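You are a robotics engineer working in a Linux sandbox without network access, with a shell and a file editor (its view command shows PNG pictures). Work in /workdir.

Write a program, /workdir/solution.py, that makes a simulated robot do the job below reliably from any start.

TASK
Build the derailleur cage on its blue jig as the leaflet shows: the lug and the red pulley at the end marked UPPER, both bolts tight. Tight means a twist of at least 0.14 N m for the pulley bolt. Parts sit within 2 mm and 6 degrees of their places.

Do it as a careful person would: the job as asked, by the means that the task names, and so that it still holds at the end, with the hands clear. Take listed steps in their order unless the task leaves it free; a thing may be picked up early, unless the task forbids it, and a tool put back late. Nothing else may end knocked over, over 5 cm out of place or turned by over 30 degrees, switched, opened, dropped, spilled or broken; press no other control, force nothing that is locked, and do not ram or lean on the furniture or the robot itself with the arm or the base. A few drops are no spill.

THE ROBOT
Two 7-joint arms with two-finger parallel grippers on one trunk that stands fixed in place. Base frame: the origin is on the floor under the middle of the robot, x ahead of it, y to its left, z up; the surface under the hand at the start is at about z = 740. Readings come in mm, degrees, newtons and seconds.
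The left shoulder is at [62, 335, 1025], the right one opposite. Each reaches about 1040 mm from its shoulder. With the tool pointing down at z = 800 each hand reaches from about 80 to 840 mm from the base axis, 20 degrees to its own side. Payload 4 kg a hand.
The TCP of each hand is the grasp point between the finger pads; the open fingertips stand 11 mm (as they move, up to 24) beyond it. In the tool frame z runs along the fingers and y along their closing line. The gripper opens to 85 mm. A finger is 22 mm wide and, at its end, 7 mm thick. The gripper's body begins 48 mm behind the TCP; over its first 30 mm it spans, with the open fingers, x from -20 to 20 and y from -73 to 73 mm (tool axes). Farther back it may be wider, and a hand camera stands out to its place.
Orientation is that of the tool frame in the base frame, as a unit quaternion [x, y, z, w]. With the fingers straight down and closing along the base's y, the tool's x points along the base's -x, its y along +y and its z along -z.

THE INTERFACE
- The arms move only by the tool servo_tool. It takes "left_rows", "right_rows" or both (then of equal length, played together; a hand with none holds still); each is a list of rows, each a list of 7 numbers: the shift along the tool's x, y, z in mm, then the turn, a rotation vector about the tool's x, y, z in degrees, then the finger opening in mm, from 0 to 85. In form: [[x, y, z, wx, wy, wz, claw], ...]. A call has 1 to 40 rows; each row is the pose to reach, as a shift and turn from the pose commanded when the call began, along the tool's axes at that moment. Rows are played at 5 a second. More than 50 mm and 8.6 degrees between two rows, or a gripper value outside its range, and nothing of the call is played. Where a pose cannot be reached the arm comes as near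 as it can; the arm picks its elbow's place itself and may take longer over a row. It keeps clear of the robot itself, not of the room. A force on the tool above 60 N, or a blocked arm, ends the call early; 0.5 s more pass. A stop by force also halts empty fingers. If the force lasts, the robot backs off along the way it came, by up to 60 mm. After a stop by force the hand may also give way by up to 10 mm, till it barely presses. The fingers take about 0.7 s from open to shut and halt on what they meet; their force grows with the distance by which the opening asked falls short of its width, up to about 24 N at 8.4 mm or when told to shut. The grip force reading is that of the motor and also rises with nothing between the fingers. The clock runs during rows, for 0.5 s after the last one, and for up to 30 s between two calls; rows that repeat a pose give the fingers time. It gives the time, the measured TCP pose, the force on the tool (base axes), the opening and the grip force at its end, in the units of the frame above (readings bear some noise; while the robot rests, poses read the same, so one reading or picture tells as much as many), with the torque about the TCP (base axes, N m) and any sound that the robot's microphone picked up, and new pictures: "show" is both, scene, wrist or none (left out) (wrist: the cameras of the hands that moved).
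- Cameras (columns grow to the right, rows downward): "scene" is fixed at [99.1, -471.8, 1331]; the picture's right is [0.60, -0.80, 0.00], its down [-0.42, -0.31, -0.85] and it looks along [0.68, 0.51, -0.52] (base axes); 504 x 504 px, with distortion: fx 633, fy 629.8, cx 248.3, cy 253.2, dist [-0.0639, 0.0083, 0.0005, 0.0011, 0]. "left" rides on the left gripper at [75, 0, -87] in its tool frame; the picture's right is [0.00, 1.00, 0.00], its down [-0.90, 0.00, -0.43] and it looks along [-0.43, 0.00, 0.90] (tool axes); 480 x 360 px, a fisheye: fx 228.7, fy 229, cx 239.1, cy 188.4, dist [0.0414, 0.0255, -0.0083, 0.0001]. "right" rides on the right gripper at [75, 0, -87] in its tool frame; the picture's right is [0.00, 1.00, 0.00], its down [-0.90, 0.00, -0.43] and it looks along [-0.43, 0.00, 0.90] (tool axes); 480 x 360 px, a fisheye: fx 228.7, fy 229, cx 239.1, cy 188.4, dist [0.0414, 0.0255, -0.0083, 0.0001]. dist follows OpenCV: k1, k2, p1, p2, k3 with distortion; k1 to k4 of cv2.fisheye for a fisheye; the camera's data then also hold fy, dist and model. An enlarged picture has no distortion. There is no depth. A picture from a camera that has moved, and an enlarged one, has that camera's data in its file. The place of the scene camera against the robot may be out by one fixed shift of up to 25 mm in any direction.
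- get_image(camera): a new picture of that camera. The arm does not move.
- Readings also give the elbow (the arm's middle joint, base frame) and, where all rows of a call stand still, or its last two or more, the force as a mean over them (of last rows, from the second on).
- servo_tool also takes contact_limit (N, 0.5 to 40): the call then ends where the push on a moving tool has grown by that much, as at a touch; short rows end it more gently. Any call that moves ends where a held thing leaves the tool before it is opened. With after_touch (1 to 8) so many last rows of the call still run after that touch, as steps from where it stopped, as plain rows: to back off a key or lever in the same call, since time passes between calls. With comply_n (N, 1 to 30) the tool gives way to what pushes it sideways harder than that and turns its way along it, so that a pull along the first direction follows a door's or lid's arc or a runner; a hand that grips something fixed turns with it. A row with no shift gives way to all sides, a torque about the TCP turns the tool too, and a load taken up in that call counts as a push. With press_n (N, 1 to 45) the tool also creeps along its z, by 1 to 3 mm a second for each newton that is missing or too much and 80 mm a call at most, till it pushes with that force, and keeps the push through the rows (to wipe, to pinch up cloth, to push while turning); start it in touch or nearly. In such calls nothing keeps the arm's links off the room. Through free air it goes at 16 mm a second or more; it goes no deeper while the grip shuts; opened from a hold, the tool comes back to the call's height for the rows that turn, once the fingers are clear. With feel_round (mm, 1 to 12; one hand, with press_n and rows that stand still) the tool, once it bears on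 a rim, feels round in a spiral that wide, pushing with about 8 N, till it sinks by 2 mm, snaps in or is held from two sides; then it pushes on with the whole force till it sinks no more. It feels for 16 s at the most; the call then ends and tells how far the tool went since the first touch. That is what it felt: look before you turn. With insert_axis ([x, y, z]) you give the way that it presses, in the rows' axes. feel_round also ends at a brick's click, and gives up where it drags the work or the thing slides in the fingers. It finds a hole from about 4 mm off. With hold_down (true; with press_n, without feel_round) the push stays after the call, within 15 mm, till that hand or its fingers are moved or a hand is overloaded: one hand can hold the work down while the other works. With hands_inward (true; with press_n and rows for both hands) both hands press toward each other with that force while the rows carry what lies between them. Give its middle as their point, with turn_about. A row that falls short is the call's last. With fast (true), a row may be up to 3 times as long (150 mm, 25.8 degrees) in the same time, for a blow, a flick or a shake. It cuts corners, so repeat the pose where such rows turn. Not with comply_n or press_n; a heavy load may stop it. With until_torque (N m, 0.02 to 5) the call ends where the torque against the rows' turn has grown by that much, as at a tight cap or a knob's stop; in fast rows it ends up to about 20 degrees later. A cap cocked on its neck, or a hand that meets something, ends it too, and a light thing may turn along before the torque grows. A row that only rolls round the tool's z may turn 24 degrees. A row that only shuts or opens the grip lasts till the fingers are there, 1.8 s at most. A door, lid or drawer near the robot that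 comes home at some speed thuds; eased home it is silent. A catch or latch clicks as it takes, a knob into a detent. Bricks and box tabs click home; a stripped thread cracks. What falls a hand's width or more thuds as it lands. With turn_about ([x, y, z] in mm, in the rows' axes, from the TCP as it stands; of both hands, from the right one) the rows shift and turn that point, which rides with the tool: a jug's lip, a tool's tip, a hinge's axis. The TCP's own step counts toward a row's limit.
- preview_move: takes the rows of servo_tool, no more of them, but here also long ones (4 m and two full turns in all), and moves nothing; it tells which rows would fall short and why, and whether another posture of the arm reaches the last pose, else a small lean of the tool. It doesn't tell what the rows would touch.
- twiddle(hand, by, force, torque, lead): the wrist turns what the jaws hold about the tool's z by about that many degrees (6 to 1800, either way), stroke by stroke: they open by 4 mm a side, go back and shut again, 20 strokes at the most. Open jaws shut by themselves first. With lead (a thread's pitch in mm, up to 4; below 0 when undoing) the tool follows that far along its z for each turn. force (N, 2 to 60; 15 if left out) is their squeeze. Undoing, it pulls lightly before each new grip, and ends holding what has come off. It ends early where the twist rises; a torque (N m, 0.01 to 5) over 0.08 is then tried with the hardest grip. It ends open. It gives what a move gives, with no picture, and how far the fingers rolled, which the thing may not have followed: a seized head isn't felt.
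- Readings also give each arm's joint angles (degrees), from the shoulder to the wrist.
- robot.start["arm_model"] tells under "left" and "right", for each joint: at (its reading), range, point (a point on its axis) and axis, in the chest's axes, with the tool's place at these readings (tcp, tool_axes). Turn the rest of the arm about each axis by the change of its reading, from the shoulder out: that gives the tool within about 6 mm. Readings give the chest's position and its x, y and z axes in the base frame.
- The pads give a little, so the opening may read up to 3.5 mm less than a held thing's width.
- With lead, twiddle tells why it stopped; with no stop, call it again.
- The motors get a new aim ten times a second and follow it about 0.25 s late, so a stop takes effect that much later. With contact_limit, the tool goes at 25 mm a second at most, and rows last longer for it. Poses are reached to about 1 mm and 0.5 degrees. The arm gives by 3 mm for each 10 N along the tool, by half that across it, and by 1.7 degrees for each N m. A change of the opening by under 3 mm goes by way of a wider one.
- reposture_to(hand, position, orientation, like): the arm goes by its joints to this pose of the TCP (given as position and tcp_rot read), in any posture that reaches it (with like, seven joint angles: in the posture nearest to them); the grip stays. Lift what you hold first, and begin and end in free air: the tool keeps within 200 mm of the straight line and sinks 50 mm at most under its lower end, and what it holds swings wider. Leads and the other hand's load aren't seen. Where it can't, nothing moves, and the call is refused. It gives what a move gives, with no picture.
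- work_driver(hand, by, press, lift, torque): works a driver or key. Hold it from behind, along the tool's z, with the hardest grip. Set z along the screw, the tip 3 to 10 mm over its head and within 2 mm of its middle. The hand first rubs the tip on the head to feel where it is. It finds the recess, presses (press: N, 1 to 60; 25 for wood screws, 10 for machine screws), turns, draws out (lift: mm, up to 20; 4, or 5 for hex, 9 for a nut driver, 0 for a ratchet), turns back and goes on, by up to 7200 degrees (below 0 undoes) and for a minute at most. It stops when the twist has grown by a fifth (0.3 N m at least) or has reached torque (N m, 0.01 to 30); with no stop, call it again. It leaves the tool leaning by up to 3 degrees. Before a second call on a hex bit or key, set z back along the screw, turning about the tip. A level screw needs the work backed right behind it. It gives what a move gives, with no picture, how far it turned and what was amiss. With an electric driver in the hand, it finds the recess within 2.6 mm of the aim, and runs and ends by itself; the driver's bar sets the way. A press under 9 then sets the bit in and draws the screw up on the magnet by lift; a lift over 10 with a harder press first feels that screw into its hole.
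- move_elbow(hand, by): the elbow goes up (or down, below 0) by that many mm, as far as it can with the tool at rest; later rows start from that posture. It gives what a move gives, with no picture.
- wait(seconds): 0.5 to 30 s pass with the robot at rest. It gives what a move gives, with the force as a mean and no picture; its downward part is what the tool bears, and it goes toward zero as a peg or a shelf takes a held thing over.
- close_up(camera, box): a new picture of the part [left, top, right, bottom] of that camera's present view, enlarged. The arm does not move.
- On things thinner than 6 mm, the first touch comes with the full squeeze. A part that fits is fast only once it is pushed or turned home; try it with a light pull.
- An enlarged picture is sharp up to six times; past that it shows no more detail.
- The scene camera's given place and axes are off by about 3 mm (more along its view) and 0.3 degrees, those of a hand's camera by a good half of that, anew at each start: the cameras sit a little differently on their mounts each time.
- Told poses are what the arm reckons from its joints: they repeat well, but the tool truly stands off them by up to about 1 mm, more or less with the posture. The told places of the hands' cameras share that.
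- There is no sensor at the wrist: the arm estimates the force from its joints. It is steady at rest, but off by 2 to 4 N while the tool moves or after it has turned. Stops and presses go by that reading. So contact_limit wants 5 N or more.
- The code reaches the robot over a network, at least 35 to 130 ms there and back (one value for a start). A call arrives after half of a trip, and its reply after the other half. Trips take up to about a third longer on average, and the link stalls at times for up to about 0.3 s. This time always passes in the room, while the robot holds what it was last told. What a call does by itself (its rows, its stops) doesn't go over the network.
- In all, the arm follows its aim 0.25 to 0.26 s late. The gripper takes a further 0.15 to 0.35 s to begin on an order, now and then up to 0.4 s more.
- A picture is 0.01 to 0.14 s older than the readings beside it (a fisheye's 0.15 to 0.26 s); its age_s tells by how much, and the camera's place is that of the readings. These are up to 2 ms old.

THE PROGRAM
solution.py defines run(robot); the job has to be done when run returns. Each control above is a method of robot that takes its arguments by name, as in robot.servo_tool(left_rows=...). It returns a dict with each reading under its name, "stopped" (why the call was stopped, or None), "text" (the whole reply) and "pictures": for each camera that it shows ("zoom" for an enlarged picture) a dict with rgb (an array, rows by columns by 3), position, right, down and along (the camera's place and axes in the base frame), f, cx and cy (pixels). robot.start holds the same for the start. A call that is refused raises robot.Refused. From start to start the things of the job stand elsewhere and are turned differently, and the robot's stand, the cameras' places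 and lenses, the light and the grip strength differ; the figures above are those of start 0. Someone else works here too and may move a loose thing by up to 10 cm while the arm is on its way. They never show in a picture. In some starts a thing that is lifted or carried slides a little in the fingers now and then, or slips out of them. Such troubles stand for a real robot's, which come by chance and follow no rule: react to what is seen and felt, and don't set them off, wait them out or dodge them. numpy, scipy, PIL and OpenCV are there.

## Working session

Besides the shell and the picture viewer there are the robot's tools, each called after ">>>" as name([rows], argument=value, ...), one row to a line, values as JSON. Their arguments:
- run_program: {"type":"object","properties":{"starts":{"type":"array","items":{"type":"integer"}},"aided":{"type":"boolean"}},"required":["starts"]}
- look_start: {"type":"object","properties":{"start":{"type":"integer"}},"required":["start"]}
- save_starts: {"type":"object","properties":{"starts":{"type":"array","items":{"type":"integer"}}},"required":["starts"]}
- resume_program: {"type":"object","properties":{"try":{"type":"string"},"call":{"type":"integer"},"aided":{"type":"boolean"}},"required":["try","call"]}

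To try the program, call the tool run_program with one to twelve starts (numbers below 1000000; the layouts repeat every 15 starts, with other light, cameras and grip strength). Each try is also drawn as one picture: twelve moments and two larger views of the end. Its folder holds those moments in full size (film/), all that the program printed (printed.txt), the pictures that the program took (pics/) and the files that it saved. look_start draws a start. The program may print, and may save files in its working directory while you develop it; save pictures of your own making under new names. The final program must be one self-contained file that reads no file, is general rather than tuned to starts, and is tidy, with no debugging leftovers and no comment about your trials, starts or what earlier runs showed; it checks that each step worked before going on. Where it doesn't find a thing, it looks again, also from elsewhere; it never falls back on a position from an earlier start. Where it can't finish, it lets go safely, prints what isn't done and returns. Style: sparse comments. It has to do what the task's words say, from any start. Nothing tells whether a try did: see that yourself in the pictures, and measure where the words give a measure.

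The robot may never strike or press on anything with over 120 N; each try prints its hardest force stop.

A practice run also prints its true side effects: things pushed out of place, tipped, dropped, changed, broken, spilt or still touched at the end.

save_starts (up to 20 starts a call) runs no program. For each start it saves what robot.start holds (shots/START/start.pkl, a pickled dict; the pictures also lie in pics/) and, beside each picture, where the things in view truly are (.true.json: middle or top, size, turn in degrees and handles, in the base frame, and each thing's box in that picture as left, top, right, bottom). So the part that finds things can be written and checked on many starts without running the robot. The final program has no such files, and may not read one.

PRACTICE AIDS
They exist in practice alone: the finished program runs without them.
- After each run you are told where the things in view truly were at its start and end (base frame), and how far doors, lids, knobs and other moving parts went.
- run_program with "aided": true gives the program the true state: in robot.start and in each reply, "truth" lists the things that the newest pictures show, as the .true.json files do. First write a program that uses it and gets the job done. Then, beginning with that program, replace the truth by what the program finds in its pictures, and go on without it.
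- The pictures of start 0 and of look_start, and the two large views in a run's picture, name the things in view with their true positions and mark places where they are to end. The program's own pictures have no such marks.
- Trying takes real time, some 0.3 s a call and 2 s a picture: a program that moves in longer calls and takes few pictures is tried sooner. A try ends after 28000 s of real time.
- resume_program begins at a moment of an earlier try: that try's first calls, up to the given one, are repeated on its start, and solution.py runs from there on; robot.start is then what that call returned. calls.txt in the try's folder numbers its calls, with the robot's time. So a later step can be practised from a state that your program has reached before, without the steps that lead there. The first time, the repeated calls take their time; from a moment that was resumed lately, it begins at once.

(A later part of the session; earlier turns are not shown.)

```bash
cd /workdir && cat src/g_plan.py src/h_cell.py
```

```text
# ---------------------------------------------------------------- choosing grips and routes

UPPER_ARM, FOREARM, WRIST, FULL_REACH = 420., 315., 309.5, 727.
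LEANS, OFFSETS = (-35, -30, -20, -10, 0, 5, 10, 15, 20, 25, 30, 40, 50, 58), (0, -4, 4, -7.8, 7.8)
HOVER = 30.


def strain(arm, pose):
    """How awkward a pose is for the arm with its elbow up; infinite where it is out of reach."""
    way = pose.p - WRIST * pose.axis - arm.shoulder
    reach = norm(way)
    if not 300 < reach < FULL_REACH:
        return np.inf
    dip = np.degrees(np.arccos((reach ** 2 + FOREARM ** 2 - UPPER_ARM ** 2) / (2 * reach * FOREARM)))
    wrist = (rot(heading(way) * EZ) @ rot((tilt_of(way / reach) + dip) * EY)).T @ pose.R
    roll, bend, twist = abs(heading(wrist[:, 2])), tilt_of(wrist[:, 2]), abs(heading(wrist[2]))
    if roll > 135 or not 13 < bend < 112 or twist > 148 or abs(arm.yaw_of(pose.R)) > 170:
        return np.inf
    excesses = (reach - 600) / 400, (reach - 705) / 25, (25 - bend) / 10, (roll - 70) / 60, (twist - 115) / 30
    return twist / 300 + np.maximum(excesses, 0).sum()


def within_reach(arm, pose):
    way = pose.p - WRIST * pose.axis - arm.shoulder
    excess = norm(way[:2]) - np.sqrt(max((FULL_REACH - 1) ** 2 - way[2] ** 2, 0))
    return pose.shifted(-max(excess, 0) * level(heading(way)))


def grid(*axes):
    return np.stack(np.meshgrid(*axes), -1).reshape(-1, len(axes)).astype(float)


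def mirrored(points):
    return np.vstack([points, points * np.r_[1, -1, np.ones(points.shape[1] - 2)]])


def tip_points(opening, width):
    across = np.linspace(-11, 11, 7)
    return mirrored(np.vstack([grid(across, width / 2 + 1.5, tip_length(width)),
                               grid(across, opening / 2 + vec(2, 7), tip_length(opening))]))


@lru_cache(None)
def hand_points(opening):
    """Rows of a point on the hand behind the fingertips and the room that it wants."""
    half, tip = opening / 2, tip_length(opening)
    fingers = [grid((-11, 0, 11), (half + 2, half + 6 + back / 3), tip - back, 1.5 + back / 6) for back in (7, 15, 26)]
    return mirrored(np.vstack([
        *fingers, grid((-16, 16), (half + 5, half + 24), tip - 40, 8), grid((-20, 20), (25, half + 36), -36, 12),
        grid((-21, 21), (12, 36, half / 2 + 52), -58, 14), grid((50, 78, 105), (0, 24), (-74, -102, -130), 14),
        grid((-38, 0, 38), (15, 44), (-85, -120, -170, -230, -300), 14), grid(-65, (0, 28), (-110, -150), 14),
        grid(85, (15, 45), (-160, -210), 14)]))


def freedom(solids, poses, points):
    """The least share of its wanted room that a point has in any of these poses."""
    return (clearance(solids, [pose(points[:, :3]) for pose in poses]) / points[:, 3]).min()


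def crowding(share):
    return 6 * max(1 - share, 0) ** 2 if share > .3 else np.inf


def hidden(solids, hand, point):
    sight = point + np.outer(np.arange(8, 130, 6), unit(hand(CAMERA_MOUNT.p) - point))
    return clearance(solids, sight).min() < 2.5


def way_out(grasp):
    """Upward, as far as the open fingers allow."""
    return unit(EZ - grasp.R[2, 1] * grasp.R[:, 1])


def cheapest(options, surcharge):
    """The least total of (cost, option) pairs, working out surcharges only while they can still win."""
    best = np.inf, None
    for cost, option in sorted(options, key=lambda entry: entry[0]):
        if cost >= best[0]:
            break
        extra, result = surcharge(*option)
        if cost + extra < best[0]:
            best = cost + extra, result
    return best


Plan = namedtuple('Plan', 'arm grasp drop opening shallow')


def plan_transfer(bench, arms, part, frames, target, yaws, under):
    """The cheapest grip that takes one of the frames on the part to upright at the target, and its cost.

    The fingers close along the frame's y. `yaws` gives for each frame the yaws that it may end at."""
    kind = part.kind
    solids, least = bench.solids(without=part), .4 - .4 * kind.solids[0].half[2]
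    at_part, at_target = ([s for s in solids if s.distance(p) < 260] for p in (part.pose.p, target))

    def grip(lean, offset):
        sin, cos = level(lean)[1::-1]
        depth = min((under - 11 * abs(sin) - offset * sin) / cos, 5 + kind.is_large)
        bite = depth - 7 * abs(sin) * (kind.teeth > 0)
        return Pose(-tool_axes(0, lean) @ (offset, 0, tip_length(kind.width) - depth), tool_axes(0, lean)), bite

    def tightness(near, pose, opening):
        tips = clearance(near, pose(tip_points(opening, kind.width)) + 2.2 * EZ).min() / 2.4
        return crowding(min(tips, freedom(near, [pose, pose.shifted(HOVER * way_out(pose))], hand_points(opening))))

    @lru_cache(None)
    def drop(arm, lean, offset, ends):
        poses = [Pose(target, rot(yaw * EZ)) @ grips[lean, offset][0] for yaw in ends]
        return cheapest([(strain(arm, pose.shifted(HOVER * EZ)), [pose]) for pose in poses],
                        lambda pose: (tightness(at_target, pose, kind.width + 5), pose))

    def pick(arm, lean, offset, frame, ends, opening):
        cost, end = drop(arm, lean, offset, ends)
        if end is None:
            return cost, None
        grasp, bite = Pose(part.pose.p, frame) @ grips[lean, offset][0], grips[lean, offset][1]
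        backs = np.arange(0, bite - least, .3)
        tips = grasp(tip_points(opening, kind.width)) - backs[:, None, None] * grasp.axis
        free = backs[clearance(at_part, tips, 3.).min(1) > .2]
        if len(free) == 0:
            return np.inf, None
        grasp, bite = grasp.shifted(-free[0] * grasp.axis), bite - free[0]
        cost += tightness(at_part, grasp, opening) + 2 * hidden(at_part, grasp.shifted(HOVER * EZ), part.pose.p)
        return cost + .5 * min(free[0], max(2.5 - bite, 0)), Plan(arm, grasp, end, opening, free[0] > 0 and bite < 1.5)

    grips = {(lean, offset): grip(lean, offset) for lean in LEANS for offset in OFFSETS[:1 if kind.is_large else 5]}
    options = []
    for arm, (frame, ends), lean in product(arms, zip(frames, yaws), LEANS):
        hover = (Pose(part.pose.p, frame) @ grips[lean, 0][0]).shifted(HOVER * EZ)
        slant = tilt_of(-hover.axis)
        cost = strain(arm, hover) if slant < 63 else np.inf
        cost += abs(lean - 12) / 40 + max(slant - 25, 0) / 40 + 2 * abs(hover.R[2, 1]) + .4 * arm.parked
        cost += min(norm(hover.R - arm.aim.R), .3)
        for offset, spare in product(OFFSETS, (8, 4)):
            bite = grips.get((lean, offset), (None, least))[1]
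            if bite > least:
                options.append((cost + (offset / 10) ** 2 + .5 * max(2.5 - bite, 0) + .6 * (spare < 8),
                                (arm, lean, offset, frame, ends, kind.width + spare)))
    return cheapest(options, pick)


def grip_yaws(kind):
    if kind.is_plate:
        return 0, 180
    return tuple(np.arange(90, 450, 180 / kind.teeth if kind.teeth else 15))


def plan_fitting(bench, arms, part, seat):
    kind, yaws = part.kind, grip_yaws(part.kind)
    if kind is INNER:
        yaws = sorted(yaws, key=lambda yaw: abs(wrap(part.pose.yaw + yaw - seat.yaw)))
    ends = [tuple(seat.yaw + vec(*([yaw] if kind is OUTER else yaws))) for yaw in yaws]
    return plan_transfer(bench, arms, part, [part.pose.R @ rot(yaw * EZ) for yaw in yaws], seat.p, ends, kind.under)


def plan_laying(bench, arms, part):
    """Takes an awkward part to a free spot, where it falls flat. A bolt on its head is tipped over."""
    kind, tilt = part.kind, tilt_of(part.pose.axis)
    if kind.is_plate or not 10 < tilt < 150:
        frames = [levelled(part.pose.R) @ rot(yaw * EZ) for yaw in grip_yaws(kind)]
    else:
        frames = [rot((heading(part.pose.axis) + yaw) * EZ) for yaw in (0, 180)]
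    height = part.pose.p[2] - part.bottom
    if kind is BOLT and tilt > 150:
        frames, height = [frame @ rot(58 * EY) for frame in frames], 4.8
    return plan_transfer(bench, arms, part, frames, bench.free_spot() + (height + .3) * EZ,
                         [(-90, 90)] * len(frames), height)


def side_look(bench, arm, hover, point, sideways=0):
    """A second pose, near the hover pose, from which the camera sees the point."""
    yaw, solids = arm.yaw_of(hover.R), bench.solids()
    options = []
    for rank, turn in enumerate((90, -90, 180, 0) if sideways else (180, 130, -130, 90, -90, 0)):
        for rise in (25, 70):
            pose = within_reach(arm, hover.shifted(rise * EZ + (sideways or 55) * level(yaw + turn)))
            options.append((strain(arm, pose) + .3 * rank + rise / 50 - gap(pose.p, hover.p) / 20, [pose]))

    def surcharge(pose):
        room = min(freedom(solids, [pose], hand_points(30.)), clearance(solids, pose(tip_points(30, 0))).min() / 12)
        return crowding(room) + 3 * hidden(solids, pose, point + 2 * EZ), pose
    return cheapest(options, surcharge)[1] or within_reach(arm, hover.shifted(70 * EZ))


def route(bench, arm, goal, opening, load):
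    """Up, across at the lowest clear height, and down."""
    hand, solids = hand_points(round(opening)), bench.solids()
    outer = np.vstack([tip_points(opening, 0), *load])
    points = np.vstack([hand, np.c_[outer, np.full(len(outer), 2.)]])
    far = gap(arm.aim.p, goal.p) > 90
    wide = np.c_[points[:, :3], np.maximum(points[:, 3], 14 if far else 5)]
    options = []
    for rise, back in product(np.arange(0, 280, 20), (0, 50)):
        height = max(arm.aim.p[2], goal.p[2], (TABLE + 85) * far) + rise
        corners = [Pose(at_height(end.p - back * unit(end.p - arm.shoulder), height), end.R) for end in (arm.aim, goal)]
        poses = [within_reach(arm, pose) for pose in arm.path(corners + [goal], 12)]
        across = [pose for pose in poses if pose.p[2] > height - .1]
        share = min(freedom(solids, poses, points), freedom(solids, across, wide))
        options.append((share, [within_reach(arm, pose) for pose in arm.path(corners + [goal], 30)[:-1]] + [goal]))
        if share > min(1., freedom(solids, [arm.aim, goal], points)) - .1:
            break
    return best_of(options)[1]


# ---------------------------------------------------------------- moving about and looking around

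STATIONS = (((-70, 15), (-70, -125)), ((-130, 70), (-20, -60)), ((0, 60), (-140, -90)))


class Cell:
    """The robot at its bench."""

    def __init__(self, robot):
        self.arms = [Arm(robot, name) for name in ('left', 'right')]
        self.bench = None
        self.missing = {OUTER: 1, INNER: 1, PURPLE: 1, RED: 1, SHIELD: 4, BUSH: 2, BOLT: 2}
        self.last_seen, self.mistaken = {}, []

    def other(self, arm):
        return self.arms[arm is self.arms[0]]

    def travel(self, arm, goal, claw=None, alone=True):
        if alone:
            self.park(self.other(arm))
        claw = arm.claw if claw is None else claw
        load = [arm.held.pose(arm.held.kind.hull[::3])] if arm.held else []
        poses = route(self.bench, arm, goal, max(claw, arm.opening), load)
        arm.parked = False
        if claw > arm.claw + 12 and arm.aim.p[2] < TABLE + 110:
            arm.move(*poses[:len(poses) // 2 + 1])
            poses = poses[len(poses) // 2:]
        if not arm.move(*poses, claw=claw, settle=2) and not arm.move(goal, settle=2, contact_limit=12):
            raise Trouble(f'the {arm.name} hand did not get where it was sent')

    def park(self, arm):
        if not arm.parked:
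            self.travel(arm, Pose((400, 360 * arm.side, 1000), tool_axes(0)), alone=False)
            arm.parked = True

    def find_bench(self):
        for arm in self.arms:
            arm.calibrate()
        for x, y, lean in ((520, 200, 30), (560, 150, 22), (480, 260, 28)):
            views = []
            for arm in self.arms:
                arm.move(Pose((x, y * arm.side, 1010), tool_axes(0, lean)), settle=2)
                if not arm.calibrated:
                    arm.calibrate()
                views.append(arm.look())
            self.bench = recognise_bench(views)
            if self.bench:
                return
        raise Trouble('the jig and its trays are not in sight')

    def survey(self, centre, kinds, variant=0):
        """Looks from two stations for parts of these kinds around a place."""
        bench, centre = self.bench, at_height(centre, TABLE + 10)
        arm = min(self.arms, key=lambda arm: gap(arm.shoulder, centre) + 40 * arm.parked)
        small = not all(kind.is_large for kind in kinds)
        stations = []
        for x, y in STATIONS[variant % len(STATIONS)]:
            poses = [Pose(centre + (x, y * arm.side, 290) - R @ CAMERA_MOUNT.p, R)
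                     for R in (tool_axes(0, lean) for lean in (25, 15, 5))]
            poses = [within_reach(arm, pose) for pose in poses]
            self.travel(arm, min(poses, key=lambda pose: max(strain(arm, pose), 2)), WIDE_OPEN)
            tiles = grid((-115, 0, 115), (-115, 0, 115), 0) if small else []
            stations.append([arm.zoom(centre, 170 if small else 140)] + [arm.zoom(centre + tile, 75) for tile in tiles])
        bench.loose = [part for part in bench.loose if part.kind not in kinds or gap(part.pose.p, centre) > 200]
        keep('survey', stations=stations, kinds=[k.name for k in kinds], centre=centre)  #D
        for part in inventory(bench, stations, {kind: self.missing[kind] for kind in kinds}, self.mistaken):
            bench.loose = [old for old in bench.loose if gap(old.pose.p, part.pose.p) > 5] + [part]
            judge('found', part)  #D

    def take_stock(self):
        self.survey(self.bench.plate_tray.p, [INNER, OUTER], 1)
        self.survey(self.bench.parts_tray((30, 15, 0)), [PURPLE, RED, SHIELD, BUSH, BOLT])

    def find(self, kind):
        """The loose parts of a kind; where none is known, it looks until it has one."""
        bench = self.bench
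        home = bench.plate_tray if kind.is_plate else bench.parts_tray
        places = [self.last_seen.get(kind, home((60, 15, 0))), bench.jig((0, -50, 0)), home((-130, 30, 0)),
                  home((0, 130 * np.sign(home.p[1] - bench.jig.p[1]), 0)), bench.jig((110, 150, 0)),
                  2 * bench.jig.p - home.p]
        for variant, place in product((1, 2), places):
            if any(part.kind is kind for part in bench.loose):
                break
            self.survey(place, [kind], variant)
        return [part for part in bench.loose if part.kind is kind]

    def inspect(self, arm, poses, kind, guess, claw=None):
        """The part's pose, from two poses of the hand; None where it is not there."""
        views = []
        for pose in poses:
            self.travel(arm, pose, claw)
            views.append(arm.zoom(guess.p, kind.reach + 12))
        score, pose = triangulate(self.bench, views, kind, guess, 7)
        note('inspect', kind.name, pose.p - guess.p, tilt_of(pose.axis), score)  #D
        keep('inspect', views=views, kind=kind.name, guess=guess, fit=pose, score=score)  #D
        return pose if score > LIKELY - .07 else None

    def measure(self, arm, outline, guess, spots, radius):
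        """The pose of something level, from enlarged pictures of some spots on it."""
        views = [arm.zoom(guess(spot), radius) for spot in spots]
        shifts = [slide_search(view, outline, [guess], 4)[0] for view in views]
        pose = guess.shifted(np.mean([found.p - guess.p for _, found in shifts], 0))
        pose, share = fit_pose(colour_sights(views), outline, pose, (3, 3, .01, .01, .01, 2), (1.6, 1., .5, .3, .25))
        note('measure', pose.p, pose.p - guess.p, pose.yaw, np.array([s for s, _ in shifts]), share)  #D
        keep('measure', views=views, outline=outline.__name__, guess=guess, fit=pose)  #D
        return pose if best_of(shifts)[0] > .4 else None
```

```bash
cd /workdir && cat src/i_fit.py src/z_debug.py; cat lg.sh; ls runs | tail -20
```

```text
# ---------------------------------------------------------------- fitting one part

# Heights above the middle of the outer plate: where the part sits, first bears on a rim, and is let go.
Step = namedtuple('Step', 'kind end seat rim release')
UPPER, LOWER = 1, -1
STEPS = [Step(OUTER, 0, 0, 7.5, 0),
         Step(SHIELD, UPPER, 2.35, 13.35, 5.5), Step(SHIELD, LOWER, 2.35, 13.35, 5.5),
         Step(BUSH, UPPER, 5.7, 15, 7.6), Step(BUSH, LOWER, 5.7, 15, 7.6),
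         Step(RED, UPPER, 5.7, 10.7, 5.2), Step(PURPLE, LOWER, 5.7, 10.7, 5.2),
         Step(SHIELD, UPPER, 9, 13.35, 9.4), Step(SHIELD, LOWER, 9, 13.35, 9.4),
         Step(INNER, 0, 11.4, 14, 10.6),
         Step(BOLT, UPPER, 20.5, 24.5, 20.3), Step(BOLT, LOWER, 20.5, 24.5, 20.3)]


def describe(step):
    return step.kind.name + {UPPER: ' at UPPER', LOWER: ' at LOWER', 0: ''}[step.end]


def spiral(pitch, yaw):
    """The middle twice, then two rings around it."""
    rings = [(1, (0, 180, 60, 240, 120, 300)), (1.9, (0, 180, 30, 210, 330, 150, 60, 240, 300, 120, 90, 270))]
    return [0 * EZ] * 2 + [pitch * radius * level(yaw + turn) for radius, turns in rings for turn in turns]


def holds(arm, kind):
    return -3.6 < arm.opening - kind.width < 2


def lose(cell, kind, place, why):
    cell.last_seen[kind] = place
    raise Trouble(f'the {kind.name} {why}')


def check_hold(cell, arm):
    held = arm.held
    if not holds(arm, held.kind):
        arm.held = None
        lose(cell, held.kind, (cell.last_seen[held.kind] + arm.pose.p) / 2, 'is no longer in the fingers')
    cell.last_seen[held.kind] = arm.pose(held.pose.p)


def choose(cell, parts, seat):
    """The handiest of these parts, its plan, and whether that leads straight to the seat."""
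    plans = [(*plan_fitting(cell.bench, cell.arms, part, seat), part) for part in parts]
    direct = min(cost for cost, _, _ in plans) < 12
    if not direct:
        plans = [(*plan_laying(cell.bench, cell.arms, part), part) for part in parts]
    cost, plan, part = min(plans, key=lambda entry: entry[0])
    if plan is None:
        cell.bench.loose = [other for other in cell.bench.loose if other not in parts]
        lose(cell, part.kind, part.pose.p, 'lies where the fingers cannot take it')
    note('plan', part.kind.name, part.pose.p, direct, cost, show_plan(plan, part))  #D
    return part, plan, direct


def approach(cell, kind, seat):
    """Brings an open hand over a part and makes sure of how that lies."""
    parts = cell.find(kind)
    if not parts:
        raise Stuck(f'no {kind.name} was found')
    part, plan, direct = choose(cell, parts, seat)
    for _ in range(3):
        arm, hover = plan.arm, plan.grasp.shifted(HOVER * way_out(plan.grasp))
        beside = side_look(cell.bench, arm, hover, part.pose.p, 110 if kind is BOLT else 65 * kind.is_plate)
        pose = cell.inspect(arm, [beside, hover], kind, part.pose, plan.opening)
        if pose is None:
            cell.bench.loose.remove(part)
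            cell.mistaken.append(part)
            lose(cell, kind, part.pose.p, 'is not where it was seen')
        part.pose = pose
        judge('pre', part)  #D
        part, plan, direct = choose(cell, [part], seat)
        if plan.arm is arm and norm(plan.grasp.R - hover.R) < .45:
            return part, plan, direct
    raise Trouble(f'the {kind.name} looks different from each side')


def pick(cell, part, plan):
    arm, kind, out = plan.arm, part.kind, way_out(plan.grasp)
    arm.move(plan.grasp.shifted(20 * out), claw=plan.opening)
    for _ in range(2):
        arm.move(plan.grasp.shifted(-1.2 * plan.shallow * EZ), step=3, contact_limit=8, pressing=plan.shallow)
        if not arm.reply['stopped']:
            break
    short = (arm.pose.p - plan.grasp.p) @ out
    held = plan.grasp.inverse() @ part.pose if plan.shallow else arm.pose.inverse() @ part.pose
    if short < 1.8:
        arm.grip(0, 0)
    note('gripped', arm.opening, arm.force, arm.pose.p - plan.grasp.p, held.p)  #D
    if short >= 1.8 or not holds(arm, kind):
        arm.grip(plan.opening, plan.opening)
        arm.shift(HOVER * out, step=10)
        raise Trouble(f'the fingers missed the {kind.name}')
    cell.bench.loose.remove(part)
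    cell.last_seen[kind] = part.pose.p
    arm.held = Part(kind, Pose(held.p * (1, 0, 1), held.R))
    arm.shift(HOVER * EZ, step=7)
    check_hold(cell, arm)


def look_in_hand(cell, arm):
    """Measures anew how the part sits in the fingers."""
    check_hold(cell, arm)
    kind, held = arm.held.kind, arm.held.pose
    view = arm.zoom(arm.pose(held.p), kind.reach + 10)
    pivots = (0, 0) if kind.is_large else (0, 0, -15, 15, -30, 30, -50, 50)
    found = slide_search(view, kind.outline, [view.hand @ Pose(held.p, rot(a * EY) @ held.R) for a in pivots], 6, kind.contrast)
    score, pose = best_of([(score - .08 * (a != 0), pose) for a, (score, pose) in zip(pivots, found)])
    pose = fit_part([view], kind, pose, (4, 4, .3, 2, 2, 3) if kind.is_large else (4, 4, .05, .3, .3, 3))
    score = agreement([view], kind, pose)
    note('in hand', (view.hand.inverse() @ pose).p, (view.hand.inverse() @ pose).p - held.p, tilt_of(pose.axis), score)  #D
    keep('hand', views=[view], kind=kind.name, guess=view.hand @ held, fit=pose, score=score)  #D
    judge('hand', Part(kind, pose))  #D
    if score > .35:
        arm.held.pose = view.hand.inverse() @ pose


def let_go(cell, arm):
    """Opens the fingers and draws them off the part; gives the part as it was left."""
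    part, arm.held = Part(arm.held.kind, arm.pose @ arm.held.pose), None
    arm.grip(*[part.kind.width + 5] * 3)
    arm.shift(HOVER * way_out(arm.aim), step=8)
    cell.last_seen[part.kind] = part.pose.p
    return part


def lay_down(cell, arm, R):
    held = arm.held
    pose = Pose(cell.bench.free_spot() - R @ held.pose.p, R)
    lowest = pose(np.vstack([held.pose(held.kind.hull), tip_points(held.kind.width, 0)]))[:, 2].min()
    pose = pose.shifted((TABLE - lowest) * EZ)
    cell.travel(arm, pose.shifted(20 * EZ))
    check_hold(cell, arm)
    arm.move(pose, step=3, contact_limit=8, pressing=True)
    part = let_go(cell, arm)
    cell.survey(part.pose.p, [part.kind])


def locate_seat(cell, arm, step, hover):
    """Looks at the pins or posts that the held part goes onto."""
    base = cell.bench.jig.shifted((JIG_SEAT + 1.5) * EZ)
    cell.travel(arm, side_look(cell.bench, arm, hover, base((step.end * POST_X, 0, POST_TOP)), 65 * step.kind.is_plate))
    check_hold(cell, arm)
    if step.kind is OUTER:
        jig = cell.measure(arm, jig_top_outline, cell.bench.jig, [(x, 0, JIG_SEAT) for x in (0, -POST_X, POST_X)], 22)
        if jig:
            return jig.shifted((JIG_SEAT + 1.5) * EZ)
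    else:
        posts = [cell.measure(arm, post_mouth, Pose(base((end * POST_X, 0, POST_TOP))), [0 * EZ], 12)
                 for end in ([step.end] if step.end else [LOWER, UPPER])]
        if all(posts):
            yaw = base.yaw if step.end else heading(posts[1].p - posts[0].p)
            return Pose(np.mean([post.p for post in posts], 0) - POST_TOP * EZ, rot(yaw * EZ))
    raise Trouble(f'the place for the {describe(step)} is not in sight')


def righted(arm, base):
    """The attitude of the hand in which its part is level, and a plate in line with the base."""
    part = arm.aim @ arm.held.pose
    if arm.held.kind.is_plate:
        return rot((part.yaw + wrap(base.yaw - part.yaw, 180)) * EZ) @ arm.held.pose.R.T
    return rot(unit(np.cross(part.axis, EZ)) * tilt_of(part.axis)) @ arm.aim.R


def lower_onto(cell, arm, step, base):
    """Lowers the held part; where it bears on a rim, it tries again a little to the side."""
    def at(height, offset=0):
        return Pose(base.p + height * EZ + offset - R @ arm.held.pose.p, R)
    R, kind = arm.aim.R, step.kind
    clear = max(step.rim, POST_TOP + kind.foot) + 5
    cell.travel(arm, at(clear + 3))
    for count, offset in enumerate(spiral(.9 if kind is BOLT else 1.3, arm.yaw)):
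        if count % 6 == 1 or count == 0:
            if count:
                arm.move(at(clear), step=4, settle=2)
            look_in_hand(cell, arm)
            R = righted(arm, base)
            if norm(R - arm.aim.R) > .3:
                raise Trouble(f'the {kind.name} has turned in the fingers')
        arm.move(at(step.rim + 2.5, offset), step=4, contact_limit=10)
        arm.move(at(step.release, offset), step=1.3, contact_limit=7, pressing=True)
        height = arm.pose(arm.held.pose.p)[2] - base.p[2]
        note('lowered', count, arm.pose(arm.held.pose.p) - base.p, step[2:], arm.force, arm.opening)  #D
        if height < step.rim - min(2., (step.rim - step.seat) / 2):
            return
        check_hold(cell, arm)
        arm.shift(3 * EZ, step=3)
    arm.move(at(clear), step=4)
    raise Trouble(f'the {describe(step)} does not go on')


def confirm(cell, arm, step, base):
    """Lets go and checks from two sides that the part has reached its seat."""
    part, seat = let_go(cell, arm), base.p + step.seat * EZ
    beside = side_look(cell.bench, arm, arm.aim, seat, 65 * step.kind.is_plate)
    pose = cell.inspect(arm, [arm.aim, beside], HEAD if step.kind is BOLT else step.kind, Pose(seat, part.pose.R))
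    if pose is None:
        lose(cell, step.kind, seat, 'is not on its seat')
    part.pose = pose
    judge('seated', part)  #D
    if gap(pose.p, seat) > 2 or abs(pose.p[2] - seat[2]) > 2.4 or tilt_of(pose.axis) > 15:
        cell.bench.loose.append(part)
        raise Trouble(f'the {describe(step)} does not sit right')
    cell.bench.fitted.append(Part(step.kind, Pose(seat, levelled(pose.R))))
    cell.missing[step.kind] -= 1


def fit(cell, step):
    seat = cell.bench.jig @ Pose((step.end * POST_X, 0, JIG_SEAT + 1.5 + max(step.release, step.seat)))
    for _ in range(12):
        try:
            for arm in cell.arms:
                if arm.held:
                    lay_down(cell, arm, tool_axes(arm.yaw, 0))
            part, plan, direct = approach(cell, step.kind, seat.shifted(EZ * (1.5 if step.kind is BOLT else .5)))
            pick(cell, part, plan)
            if not direct:
                lay_down(cell, plan.arm, plan.drop.R)
                continue
            base = locate_seat(cell, plan.arm, step, plan.drop.shifted(HOVER * EZ))
            lower_onto(cell, plan.arm, step, base)
            return confirm(cell, plan.arm, step, base)
        except Trouble as trouble:
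            print(f'Trying again: {trouble}.')
    raise Stuck(f'the {describe(step)} could not be fitted')


import pickle as _pk, time as _time
np.set_printoptions(precision=2, suppress=True, linewidth=200)
_N = [0]; _LOG = []
def note(*a):
    print(f'[{_N[0]}]', *[round(x, 2) if isinstance(x, float) else x for x in a], flush=True)
def keep(tag, **data):
    with open('keep.pkl', 'ab') as f: _pk.dump((_N[0], tag, _plain(data)), f)
def _plain(x):
    if isinstance(x, Pose): return ('Pose', x.p, x.R)
    if isinstance(x, View): return ('View', {k: _plain(v) for k, v in x.__dict__.items() if not k.startswith('_')})
    if isinstance(x, dict): return {k: _plain(v) for k, v in x.items()}
    if isinstance(x, list): return [_plain(v) for v in x]
    return x
def _filled(r):
    st = dict(r.start); st['pictures'] = dict(st.get('pictures') or {})
    for c in ('left', 'right', 'scene'):
        if c not in st['pictures']: st['pictures'][c] = r.get_image(camera=c)['pictures'][c]; _N[0] += 1
    return st
class Counted:
    def __init__(s, r):
        _ROBOT.append(s); s._r = r; s.start = _filled(r); s.Refused = r.Refused; s.truth = r.start.get('truth')
    def __getattr__(s, n):
        f = getattr(s._r, n)
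        def call(**k):
            _N[0] += 1
            r = f(**k)
            if r.get('truth'): s.truth = r['truth']
            extra = [l for l in r['text'].split('\n') if not l.startswith(('time_s', 'left_', 'right_', 'chest', 'left joints', 'right joints')) and 'of its own' not in l and l.strip()]
            if extra and n not in ('preview_move', 'get_image'): note('  ' + n, ' | '.join(extra).replace('the force on the tool changed by as much as was asked; the commanded pose now lies on the row\'s line, as far along as the tool got', 'touch'))
            return r
        return call
def quiet(): print('.'+' '*2600+'.')

_ROBOT = []
_NM = {'dust shield': 'dust shield', 'pulley bush': 'bush', 'pulley bolt': 'bolt', 'upper pulley': 'red pulley', 'lower pulley': 'purple pulley', 'outer cage plate': 'outer plate', 'inner cage plate': 'inner plate', 'hex driver': 'driver'}
def judge(tag, part):
    T = [t for t in (_ROBOT[0].truth or []) if _NM.get(t['name']) == part.kind.name] if _ROBOT else []
    c = part.pose({'bolt': (0, 0, -4.5), 'outer plate': (4.4, -3, 5.5)}.get(part.kind.name, (0, 0, 0)))
    if not T: return note('  ' + tag, part.kind.name, part.pose.p, round(tilt_of(part.pose.axis))) if tag == 'found' else None
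    t = min(T, key=lambda t: norm(c - t['centre']))
    note('  T', tag, part.kind.name, t['centre'], 'err', np.round(c - t['centre'], 1), 'tilt', round(tilt_of(part.pose.axis)), t['tilt'], 'yaw', round(part.pose.yaw), t['yaw'])
def _yl(P): return round(Arm.yaw_of(P.R)), round(float(np.degrees(np.arcsin(P.R[2, 0]))))
def show_plan(plan, part): return f'{plan.arm.name} pick{_yl(plan.grasp)} drop{_yl(plan.drop)} local{np.round(plan.grasp.local(part.pose.p) - (0, 0, tip_length(part.kind.width)), 1)} open {plan.opening} {plan.shallow}'
def judge_bolts(arm, socket, *a):
    r = _ROBOT[0]; o = []
    if r.truth:
        r.get_image(camera='left' if arm.name == 'right' else 'right')
        o = [(t['name'][:3], int(t['yaw']), t['tilt'], int(t['foot_top_z'][0])) for t in r.truth if t['name'] in ('outer cage plate', 'hex driver') or t['name'] == 'pulley bolt' and gap(t['centre'], socket) < 9]
    note('  turn', *a, np.round(arm.pose(arm.held.pose.p) - socket, 1), arm.force, *o)
#!/bin/bash
# lg.sh RUNGLOB PATTERN [FROM] [TO]
for f in runs/$1/printed.txt; do echo "## $f"; awk -v a=${3:-0} -v b=${4:-99999} '{if(match($0,/^\[[0-9]+\]/))n=substr($0,2,RLENGTH-2)+0; if(n>=a&&n<=b)print}' $f | grep -E "$2" | sed 's/  */ /g; s/\.0,/,/g; s/\[ /[/g; s/servo_tool //' | cut -c1-${W:-130}; done
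023_start13
023_start2
023_start4
023_start6
023_start7
023_start8
024_start0
024_start1
024_start11
024_start13
024_start2
024_start4
024_start5
024_start6
024_start8
024_start9
025_start10
026_start10
026_start7
027_start7
```

```bash
cd /workdir && grep -l work_driver dev/*.py; grep -l twiddle dev/*.py; grep -l work_driver runs/*/calls.txt; grep -l twiddle runs/*/calls.txt; ls dev pics runs/026_start7; cat dev/e15.py; ./lg.sh 026_start7 . 364 460
```

```text
dev/e8.py
dev/e4.py
runs/017_start10/calls.txt
runs/010_start10/calls.txt
runs/011_start10/calls.txt
runs/012_start10/calls.txt
runs/014_start10/calls.txt
runs/015_start10/calls.txt
runs/016_start10/calls.txt
runs/017_start10/calls.txt
runs/018_start10/calls.txt
runs/019_start10/calls.txt
runs/020_start10/calls.txt
runs/021_start10/calls.txt
runs/022_start10/calls.txt
dev:
base0.py
e1.py
e10.py
e11.py
e12.py
e13.py
e14.py
e15.py
e2.py
e3.py
e3lib.py
e4.py
e5.py
e6.py
e7.py
e8.py
e9.py
fingerfit.py
g1.py
g2.py
g3.py
lib.py
m1.py
ov.py
t1.py
t2.py
t3.py
top.py

pics:
a.png
b.png

runs/026_start7:
calls.txt
film
film.png
keep.pkl
pics
printed.txt
solution.py
def run(robot):
    robot=Counted(robot)
    A=Arm(robot,'right');A.claw=0;held=driver_grip(8);c=A.pose(held.p)
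    def tq():
        T=[]
        for _ in range(8):A.rest();T.append(A.torque[2])
        return f'{np.mean(T):.2f}/{np.std(T):.2f}'
    for ys in (range(94,-40,-13),range(-36,100,13),range(94,-40,-13)):
        o=[]
        for y in ys:A.move(hand_for(held,c,y),settle=1);o.append(tq())
        print(ys[0],*o)
    for lim in (.08,.12,.16,.2):
        o=[]
        for y in (94,60,20):
            A.move(hand_for(held,c,y+6),hand_for(held,c,y),settle=1)
            A.play([hand_for(held,c,y-k) for k in range(2,62,2)],[0]*30,until_torque=lim);o.append(round(y-A.yaw))
        print('until',lim,o)
    quiet()
## runs/026_start7/printed.txt
[364] inspect bolt head [-0.32 -0.47 -4.6 ] 0.0 0.73
[364] T head bolt [639, -16, 787.0] err [0. 0.2 -0.1] tilt 0 0 yaw 0 142.0
[364] ===== driver
[364] driver right [-12.53 0. 94.12] 31.4 21.73
[366] measure [718.8 -202.57 793.5 ] [1.66 -1.28 -0. ] -0.0 [0.26] 0.42
[377] idle [np.float64(0.28), np.float64(-0.02), np.float64(0.18), np.float64(0.0), np.float64(-0.16)]
[378] measure [637.79 -15.19 794.3 ] [-1.21 0.58 0. ] 0.0 [0.68] 0.9
[380] bit [-0.95 1.42 -0. ] 0.79
[382] stopped in row 9 (right hand): touch
[383] turn [0.2 0.7 -0.6] [1.3 -1.2 1.9] ('out', -89, 0, 774) ('pul', 142, 0, 779) ('hex', -28, 1, 793)
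[384] bit [-0.17 0.31 -0. ] 0.86
[387] stopped in row 11 (right hand): touch
[388] turn [0.4 0.2 -0.9] [1.1 0.6 0.8] ('out', -89, 0, 774) ('pul', 142, 0, 779) ('hex', -28, 1, 793)
[389] bit [0.06 0.3 -0. ] 0.86
[392] stopped in row 10 (right hand): touch
[393] turn [0.2 0.3 -0.9] [-0.3 0.9 0.9] ('out', -89, 0, 774) ('pul', 142, 0, 779) ('hex', -28, 1, 793)
[394] bit [0.04 0.29 -0. ] 0.85
[396] turn 89 -0.15 [0.4 0.8 -0.9] [-1. -0.8 3.6] ('out', -89, 0, 774) ('pul', 142, 0, 779) ('hex', -33, 1, 793)
[398] turn 84 -0.21 [0.4 0.8 -0.9] [-1.3 1.3 4.2] ('out', -89, 0, 774) ('pul', 142, 0, 779) ('hex', -38, 1, 793)
[400] turn 79 -0.24 [0.7 0.8 -0.9] [-1.5 2.2 4.9] ('out', -89, 0, 774) ('pul', 142, 0, 779) ('hex', -43, 1, 793)
[402] turn 74 -0.43 [0.8 0.7 -0.9] [1.3 2. 2.5] ('out', -89, 0, 774) ('pul', 142, 0, 779) ('hex', -48, 1, 793)
[404] turn 69 -0.31 [0.9 0.9 -1. ] [1.7 2.5 3.5] ('out', -89, 0, 774) ('pul', 142, 0, 779) ('hex', -53, 1, 793)
[406] turn 64 -0.09 [1.1 1.1 -1.9] [1.4 2.7 3.9] ('out', -90, 0, 774) ('pul', 142, 0, 779) ('hex', -58, 1, 791)
[408] turn 59 -0.29 [0.8 0.9 -2.7] [-0.2 1.4 3.9] ('out', -90, 0, 774) ('pul', 142, 0, 779) ('hex', -63, 1, 791)
[410] turn 54 -0.39 [0.6 1.1 -2.8] [0.5 3.1 5.2] ('out', -90, 0, 774) ('pul', 141, 0, 779) ('hex', -68, 1, 791)
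[412] turn 49 -0.29 [0.7 0.9 -2.8] [1.1 3.2 3.8] ('out', -91, 0, 774) ('pul', 141, 0, 779) ('hex', -73, 1, 791)
[414] turn 44 -0.42 [0.8 0.8 -2.8] [0.7 1.8 5.1] ('out', -91, 0, 774) ('pul', 141, 0, 779) ('hex', -78, 1, 791)
[416] turn 39 -0.26 [0.3 0.8 -2.7] [-0.6 0. 5.6] ('out', -92, 0, 774) ('pul', 139, 0, 779) ('hex', -83, 1, 791)
[418] turn 34 -0.13 [0.3 0.9 -2.7] [0.3 1.4 5.6] ('out', -92, 0, 774) ('pul', 135, 1, 779) ('hex', -88, 1, 791)
[420] turn 29 -0.18 [0.4 0.6 -2.7] [-0.9 0.8 6.4] ('out', -92, 0, 774) ('pul', 130, 1, 779) ('hex', -93, 1, 791)
[422] turn 24 -0.19 [0.3 0.6 -2.7] [-0.6 1.4 6.4] ('out', -92, 0, 774) ('pul', 126, 1, 779) ('hex', -97, 1, 791)
[424] turn 19 0.04 [0.2 0.5 -2.8] [-1.2 0. 6.2] ('out', -93, 0, 774) ('pul', 125, 0, 779) ('hex', -99, 1, 791)
[426] turn 14 -0.02 [0. 0.2 -2.8] [-1.7 -0.4 7.3] ('out', -93, 0, 774) ('pul', 125, 0, 779) ('hex', -98, 0, 791)
[428] turn 9 -0.02 [0. 0.2 -2.7] [0.4 1.5 4.3] ('out', -93, 1, 774) ('pul', 125, 1, 779) ('hex', -98, 1, 791)
[430] turn 4 -0.01 [-0.3 0.4 -2.8] [-0.8 0.5 6.8] ('out', -93, 1, 774) ('pul', 124, 1, 779) ('hex', -100, 1, 791)
[432] turn -1 0.26 [-0.2 0.1 -2.8] [-1.7 0.6 5.6] ('out', -93, 0, 774) ('pul', 123, 0, 779) ('hex', -100, 0, 791)
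[434] turn -6 0.1 [0.4 -0.3 -2.8] [0. -1. 6.8] ('out', -93, 0, 774) ('pul', 124, 1, 779) ('hex', -100, 1, 791)
[436] turn -11 0.14 [-0.2 0. -2.8] [-0.3 -0.4 4.9] ('out', -93, 0, 774) ('pul', 124, 0, 779) ('hex', -99, 0, 791)
[438] turn -16 -0.09 [0.1 0.2 -2.9] [-1.1 -0.2 6.9] ('out', -93, 0, 774) ('pul', 125, 0, 779) ('hex', -98, 0, 791)
[440] turn -21 0.07 [-0.5 -0. -2.9] [-0.6 -1.9 5.5] ('out', -93, 0, 774) ('pul', 125, 0, 779) ('hex', -98, 0, 791)
[442] turn -26 0.11 [-0.3 -0.6 -3. ] [-0.8 -0.7 6.1] ('out', -93, 0, 774) ('pul', 124, 0, 779) ('hex', -99, 0, 791)
[444] turn -31 0.25 [-0.1 -1. -3. ] [-1.9 -0.8 4.9] ('out', -93, 0, 774) ('pul', 124, 0, 779) ('hex', -100, 0, 791)
[446] turn -36 0.1 [0.1 -1.4 -3. ] [-1.3 -1.1 6.3] ('out', -93, 0, 774) ('pul', 124, 1, 779) ('hex', -100, 1, 791)
[449] measure [636.57 -15.13 794.3 ] [-2.44 0.64 0. ] 0.0 [0.71] 0.88
[451] bit [-0.06 -1.12 -0. ] 0.91
[453] stopped in row 13 (right hand): touch
[454] turn [0.4 0.3 -3.3] [-0.2 0.9 0.2] ('out', -91, 0, 774) ('pul', 128, 0, 779) ('hex', 30, 1, 791)
[455] bit [-0.34 0.66 -0. ] 0.83
[458] stopped in row 13 (right hand): touch
[459] turn [-0. 0.4 -3.4] [0.1 -0.9 0.5] ('out', -91, 0, 774) ('pul', 128, 0, 779) ('hex', 30, 1, 791)
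[460] bit [0.38 0.04 -0. ] 0.8
```

```bash
cd /workdir && cat dev/e8.py | cut -c1-220; W=400 ./lg.sh 017_start10 . | tail -30; cat runs/017_start10/calls.txt | tail -22 | cut -c1-250
```

```text
def byaw(robot,cam='scene'):
    robot.get_image(camera=cam)
    return [(t['name'][:3],t['centre'],t['yaw'],t['tilt'],t['foot_top_z'][0]) for t in robot.truth if t['name'] in('pulley bolt','outer cage plate','hex driver') and t['centre'][1]<150]
def run(robot):
    robot=Counted(robot)
    R=Arm(robot,'right');R.claw=16
    R.lens.pose=Pose(CAMERA_MOUNT.p+[2.1,-.87,-2],rot([.06,-.02,-.06])@CAMERA_MOUNT.R)
    d=vec(717,-103,846);T=tool_axes(20)
    R.move(Pose([600,40,930],T),claw=45)
    R.move(Pose(d+75*EZ,tool_axes(20,3)),Pose(d,T),step=15,settle=1)
    R.grip(0,0,0);note(R.opening,byaw(robot))
    R.move(Pose(d+60*EZ,T),step=6);note(R.opening,byaw(robot))
    tip=R.pose([0,0,98]);keep('tip',views=[R.look(),R.zoom(tip,20)])
    c=vec(638,84,794+6);T=tool_axes(35,2)
    R.move(Pose([640,-50,915],tool_axes(20)),Pose(c-98*T[:,2],T),settle=2);note(R.joints,byaw(robot))
    keep('tip',views=[R.look(),R.zoom(c,20)])
    for tq in (.14,.2,.25,.3,.4,.6):
        R.move(Pose(c-98*T[:,2],T),settle=1)
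        r=R.resync(robot.work_driver(hand='right',by=200,press=10,lift=5,torque=tq))
        note(tq,r['time_s'],R.pose.p,R.yaw,R.force,byaw(robot));keep('tip',views=[R.zoom(c,20)])
        R.shift(12*EZ,step=4)
## runs/017_start10/printed.txt
[7] 25.2 [('out', [641, 135, 781.0], -91, 0, 774.0), ('pul', [638, 84, 787.0], 19, 0, 779.0), ('hex', [717, -102, 816.0], -86, 2, 748.0)]
[9] 25.2 [('out', [641, 135, 781.0], -91, 0, 774.0), ('pul', [638, 84, 787.0], 19, 0, 779.0), ('hex', [717, -103, 876.0], -86, 1, 808.0)]
[13] [34. 65.1 -7.3 24.4 6.4 88.5 -2.2] [('out', [641, 135, 781.0], -91, 0, 774.0), ('pul', [638, 84, 787.0], 19, 0, 779.0), ('hex', [636, 83, 869.0], -71, 4, 800.0)]
[17] work_driver turned: 0.0 | stopped: the twist has grown
[18] 0.14 708.3 [634.1 80.5 888.8] 7.03 [1.4 0.5 -0.3] [('out', [641, 134, 782.0], -92, 1, 774.0), ('pul', [636, 84, 787.0], 7, 1, 779.0), ('hex', [635, 82, 859.0], -94, 2, 791.0)]
[22] work_driver turned: 37.0 | stopped: the twist has grown
[23] 0.2 723.9 [635.2 79.6 891.2] -51.35 [-0.9 -0.2 1.5] [('out', [641, 134, 781.0], -92, 0, 774.0), ('pul', [637, 84, 787.0], 7, 0, 779.0), ('hex', [636, 81, 859.0], -152, 3, 790.0)]
[27] work_driver turned: 18.0 | stopped: the twist has grown
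[28] 0.25 741.7 [635.7 79.4 891.4] -55.8 [1.8 1.1 -0.2] [('out', [641, 134, 782.0], -92, 1, 774.0), ('pul', [637, 84, 787.0], 7, 1, 779.0), ('hex', [637, 80, 859.0], -154, 3, 790.0)]
[32] work_driver turned: 199.0
[33] 0.3 788.4 [635.3 83.5 877.4] -23.41 [0.2 -0.2 -2.3] [('out', [698, 134, 760.0], -131, 12, 740.0), ('pul', [665, 99, 776.0], -33, 12, 768.0), ('hex', [637, 84, 845.0], -122, 2, 777.0)]
[37] work_driver turned: 0.0 | stopped: the bit has found no recess
[38] 0.4 854.7 [638.7 83.5 874. ] 7.47 [-0.7 0.3 0.5] [('out', [701, 134, 760.0], -130, 11, 739.0), ('pul', [667, 99, 775.0], -32, 11, 767.0), ('hex', [640, 85, 841.0], -92, 1, 774.0)]
[42] work_driver turned: 0.0 | stopped: the bit has found no recess
[43] 0.6 920.2 [634.5 84.1 874. ] 28.97 [-2.8 -0.8 0.9] [('out', [701, 134, 760.0], -130, 11, 739.0), ('pul', [667, 99, 775.0], -32, 11, 767.0), ('hex', [636, 86, 842.0], -71, 1, 774.0)]
409 724.0 s close_up
410 725.2 s servo_tool
411 728.4 s servo_tool
412 741.7 s work_driver
413 741.7 s get_image
414 741.8 s close_up
415 743.0 s servo_tool
416 746.1 s servo_tool
417 788.4 s work_driver
418 788.5 s get_image
419 788.5 s close_up
420 789.7 s servo_tool
421 792.1 s servo_tool
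422 854.7 s work_driver
423 854.8 s get_image
424 854.8 s close_up
425 856.0 s servo_tool
426 857.6 s servo_tool
427 920.2 s work_driver
428 920.3 s get_image
429 920.3 s close_up
430 921.5 s servo_tool
```

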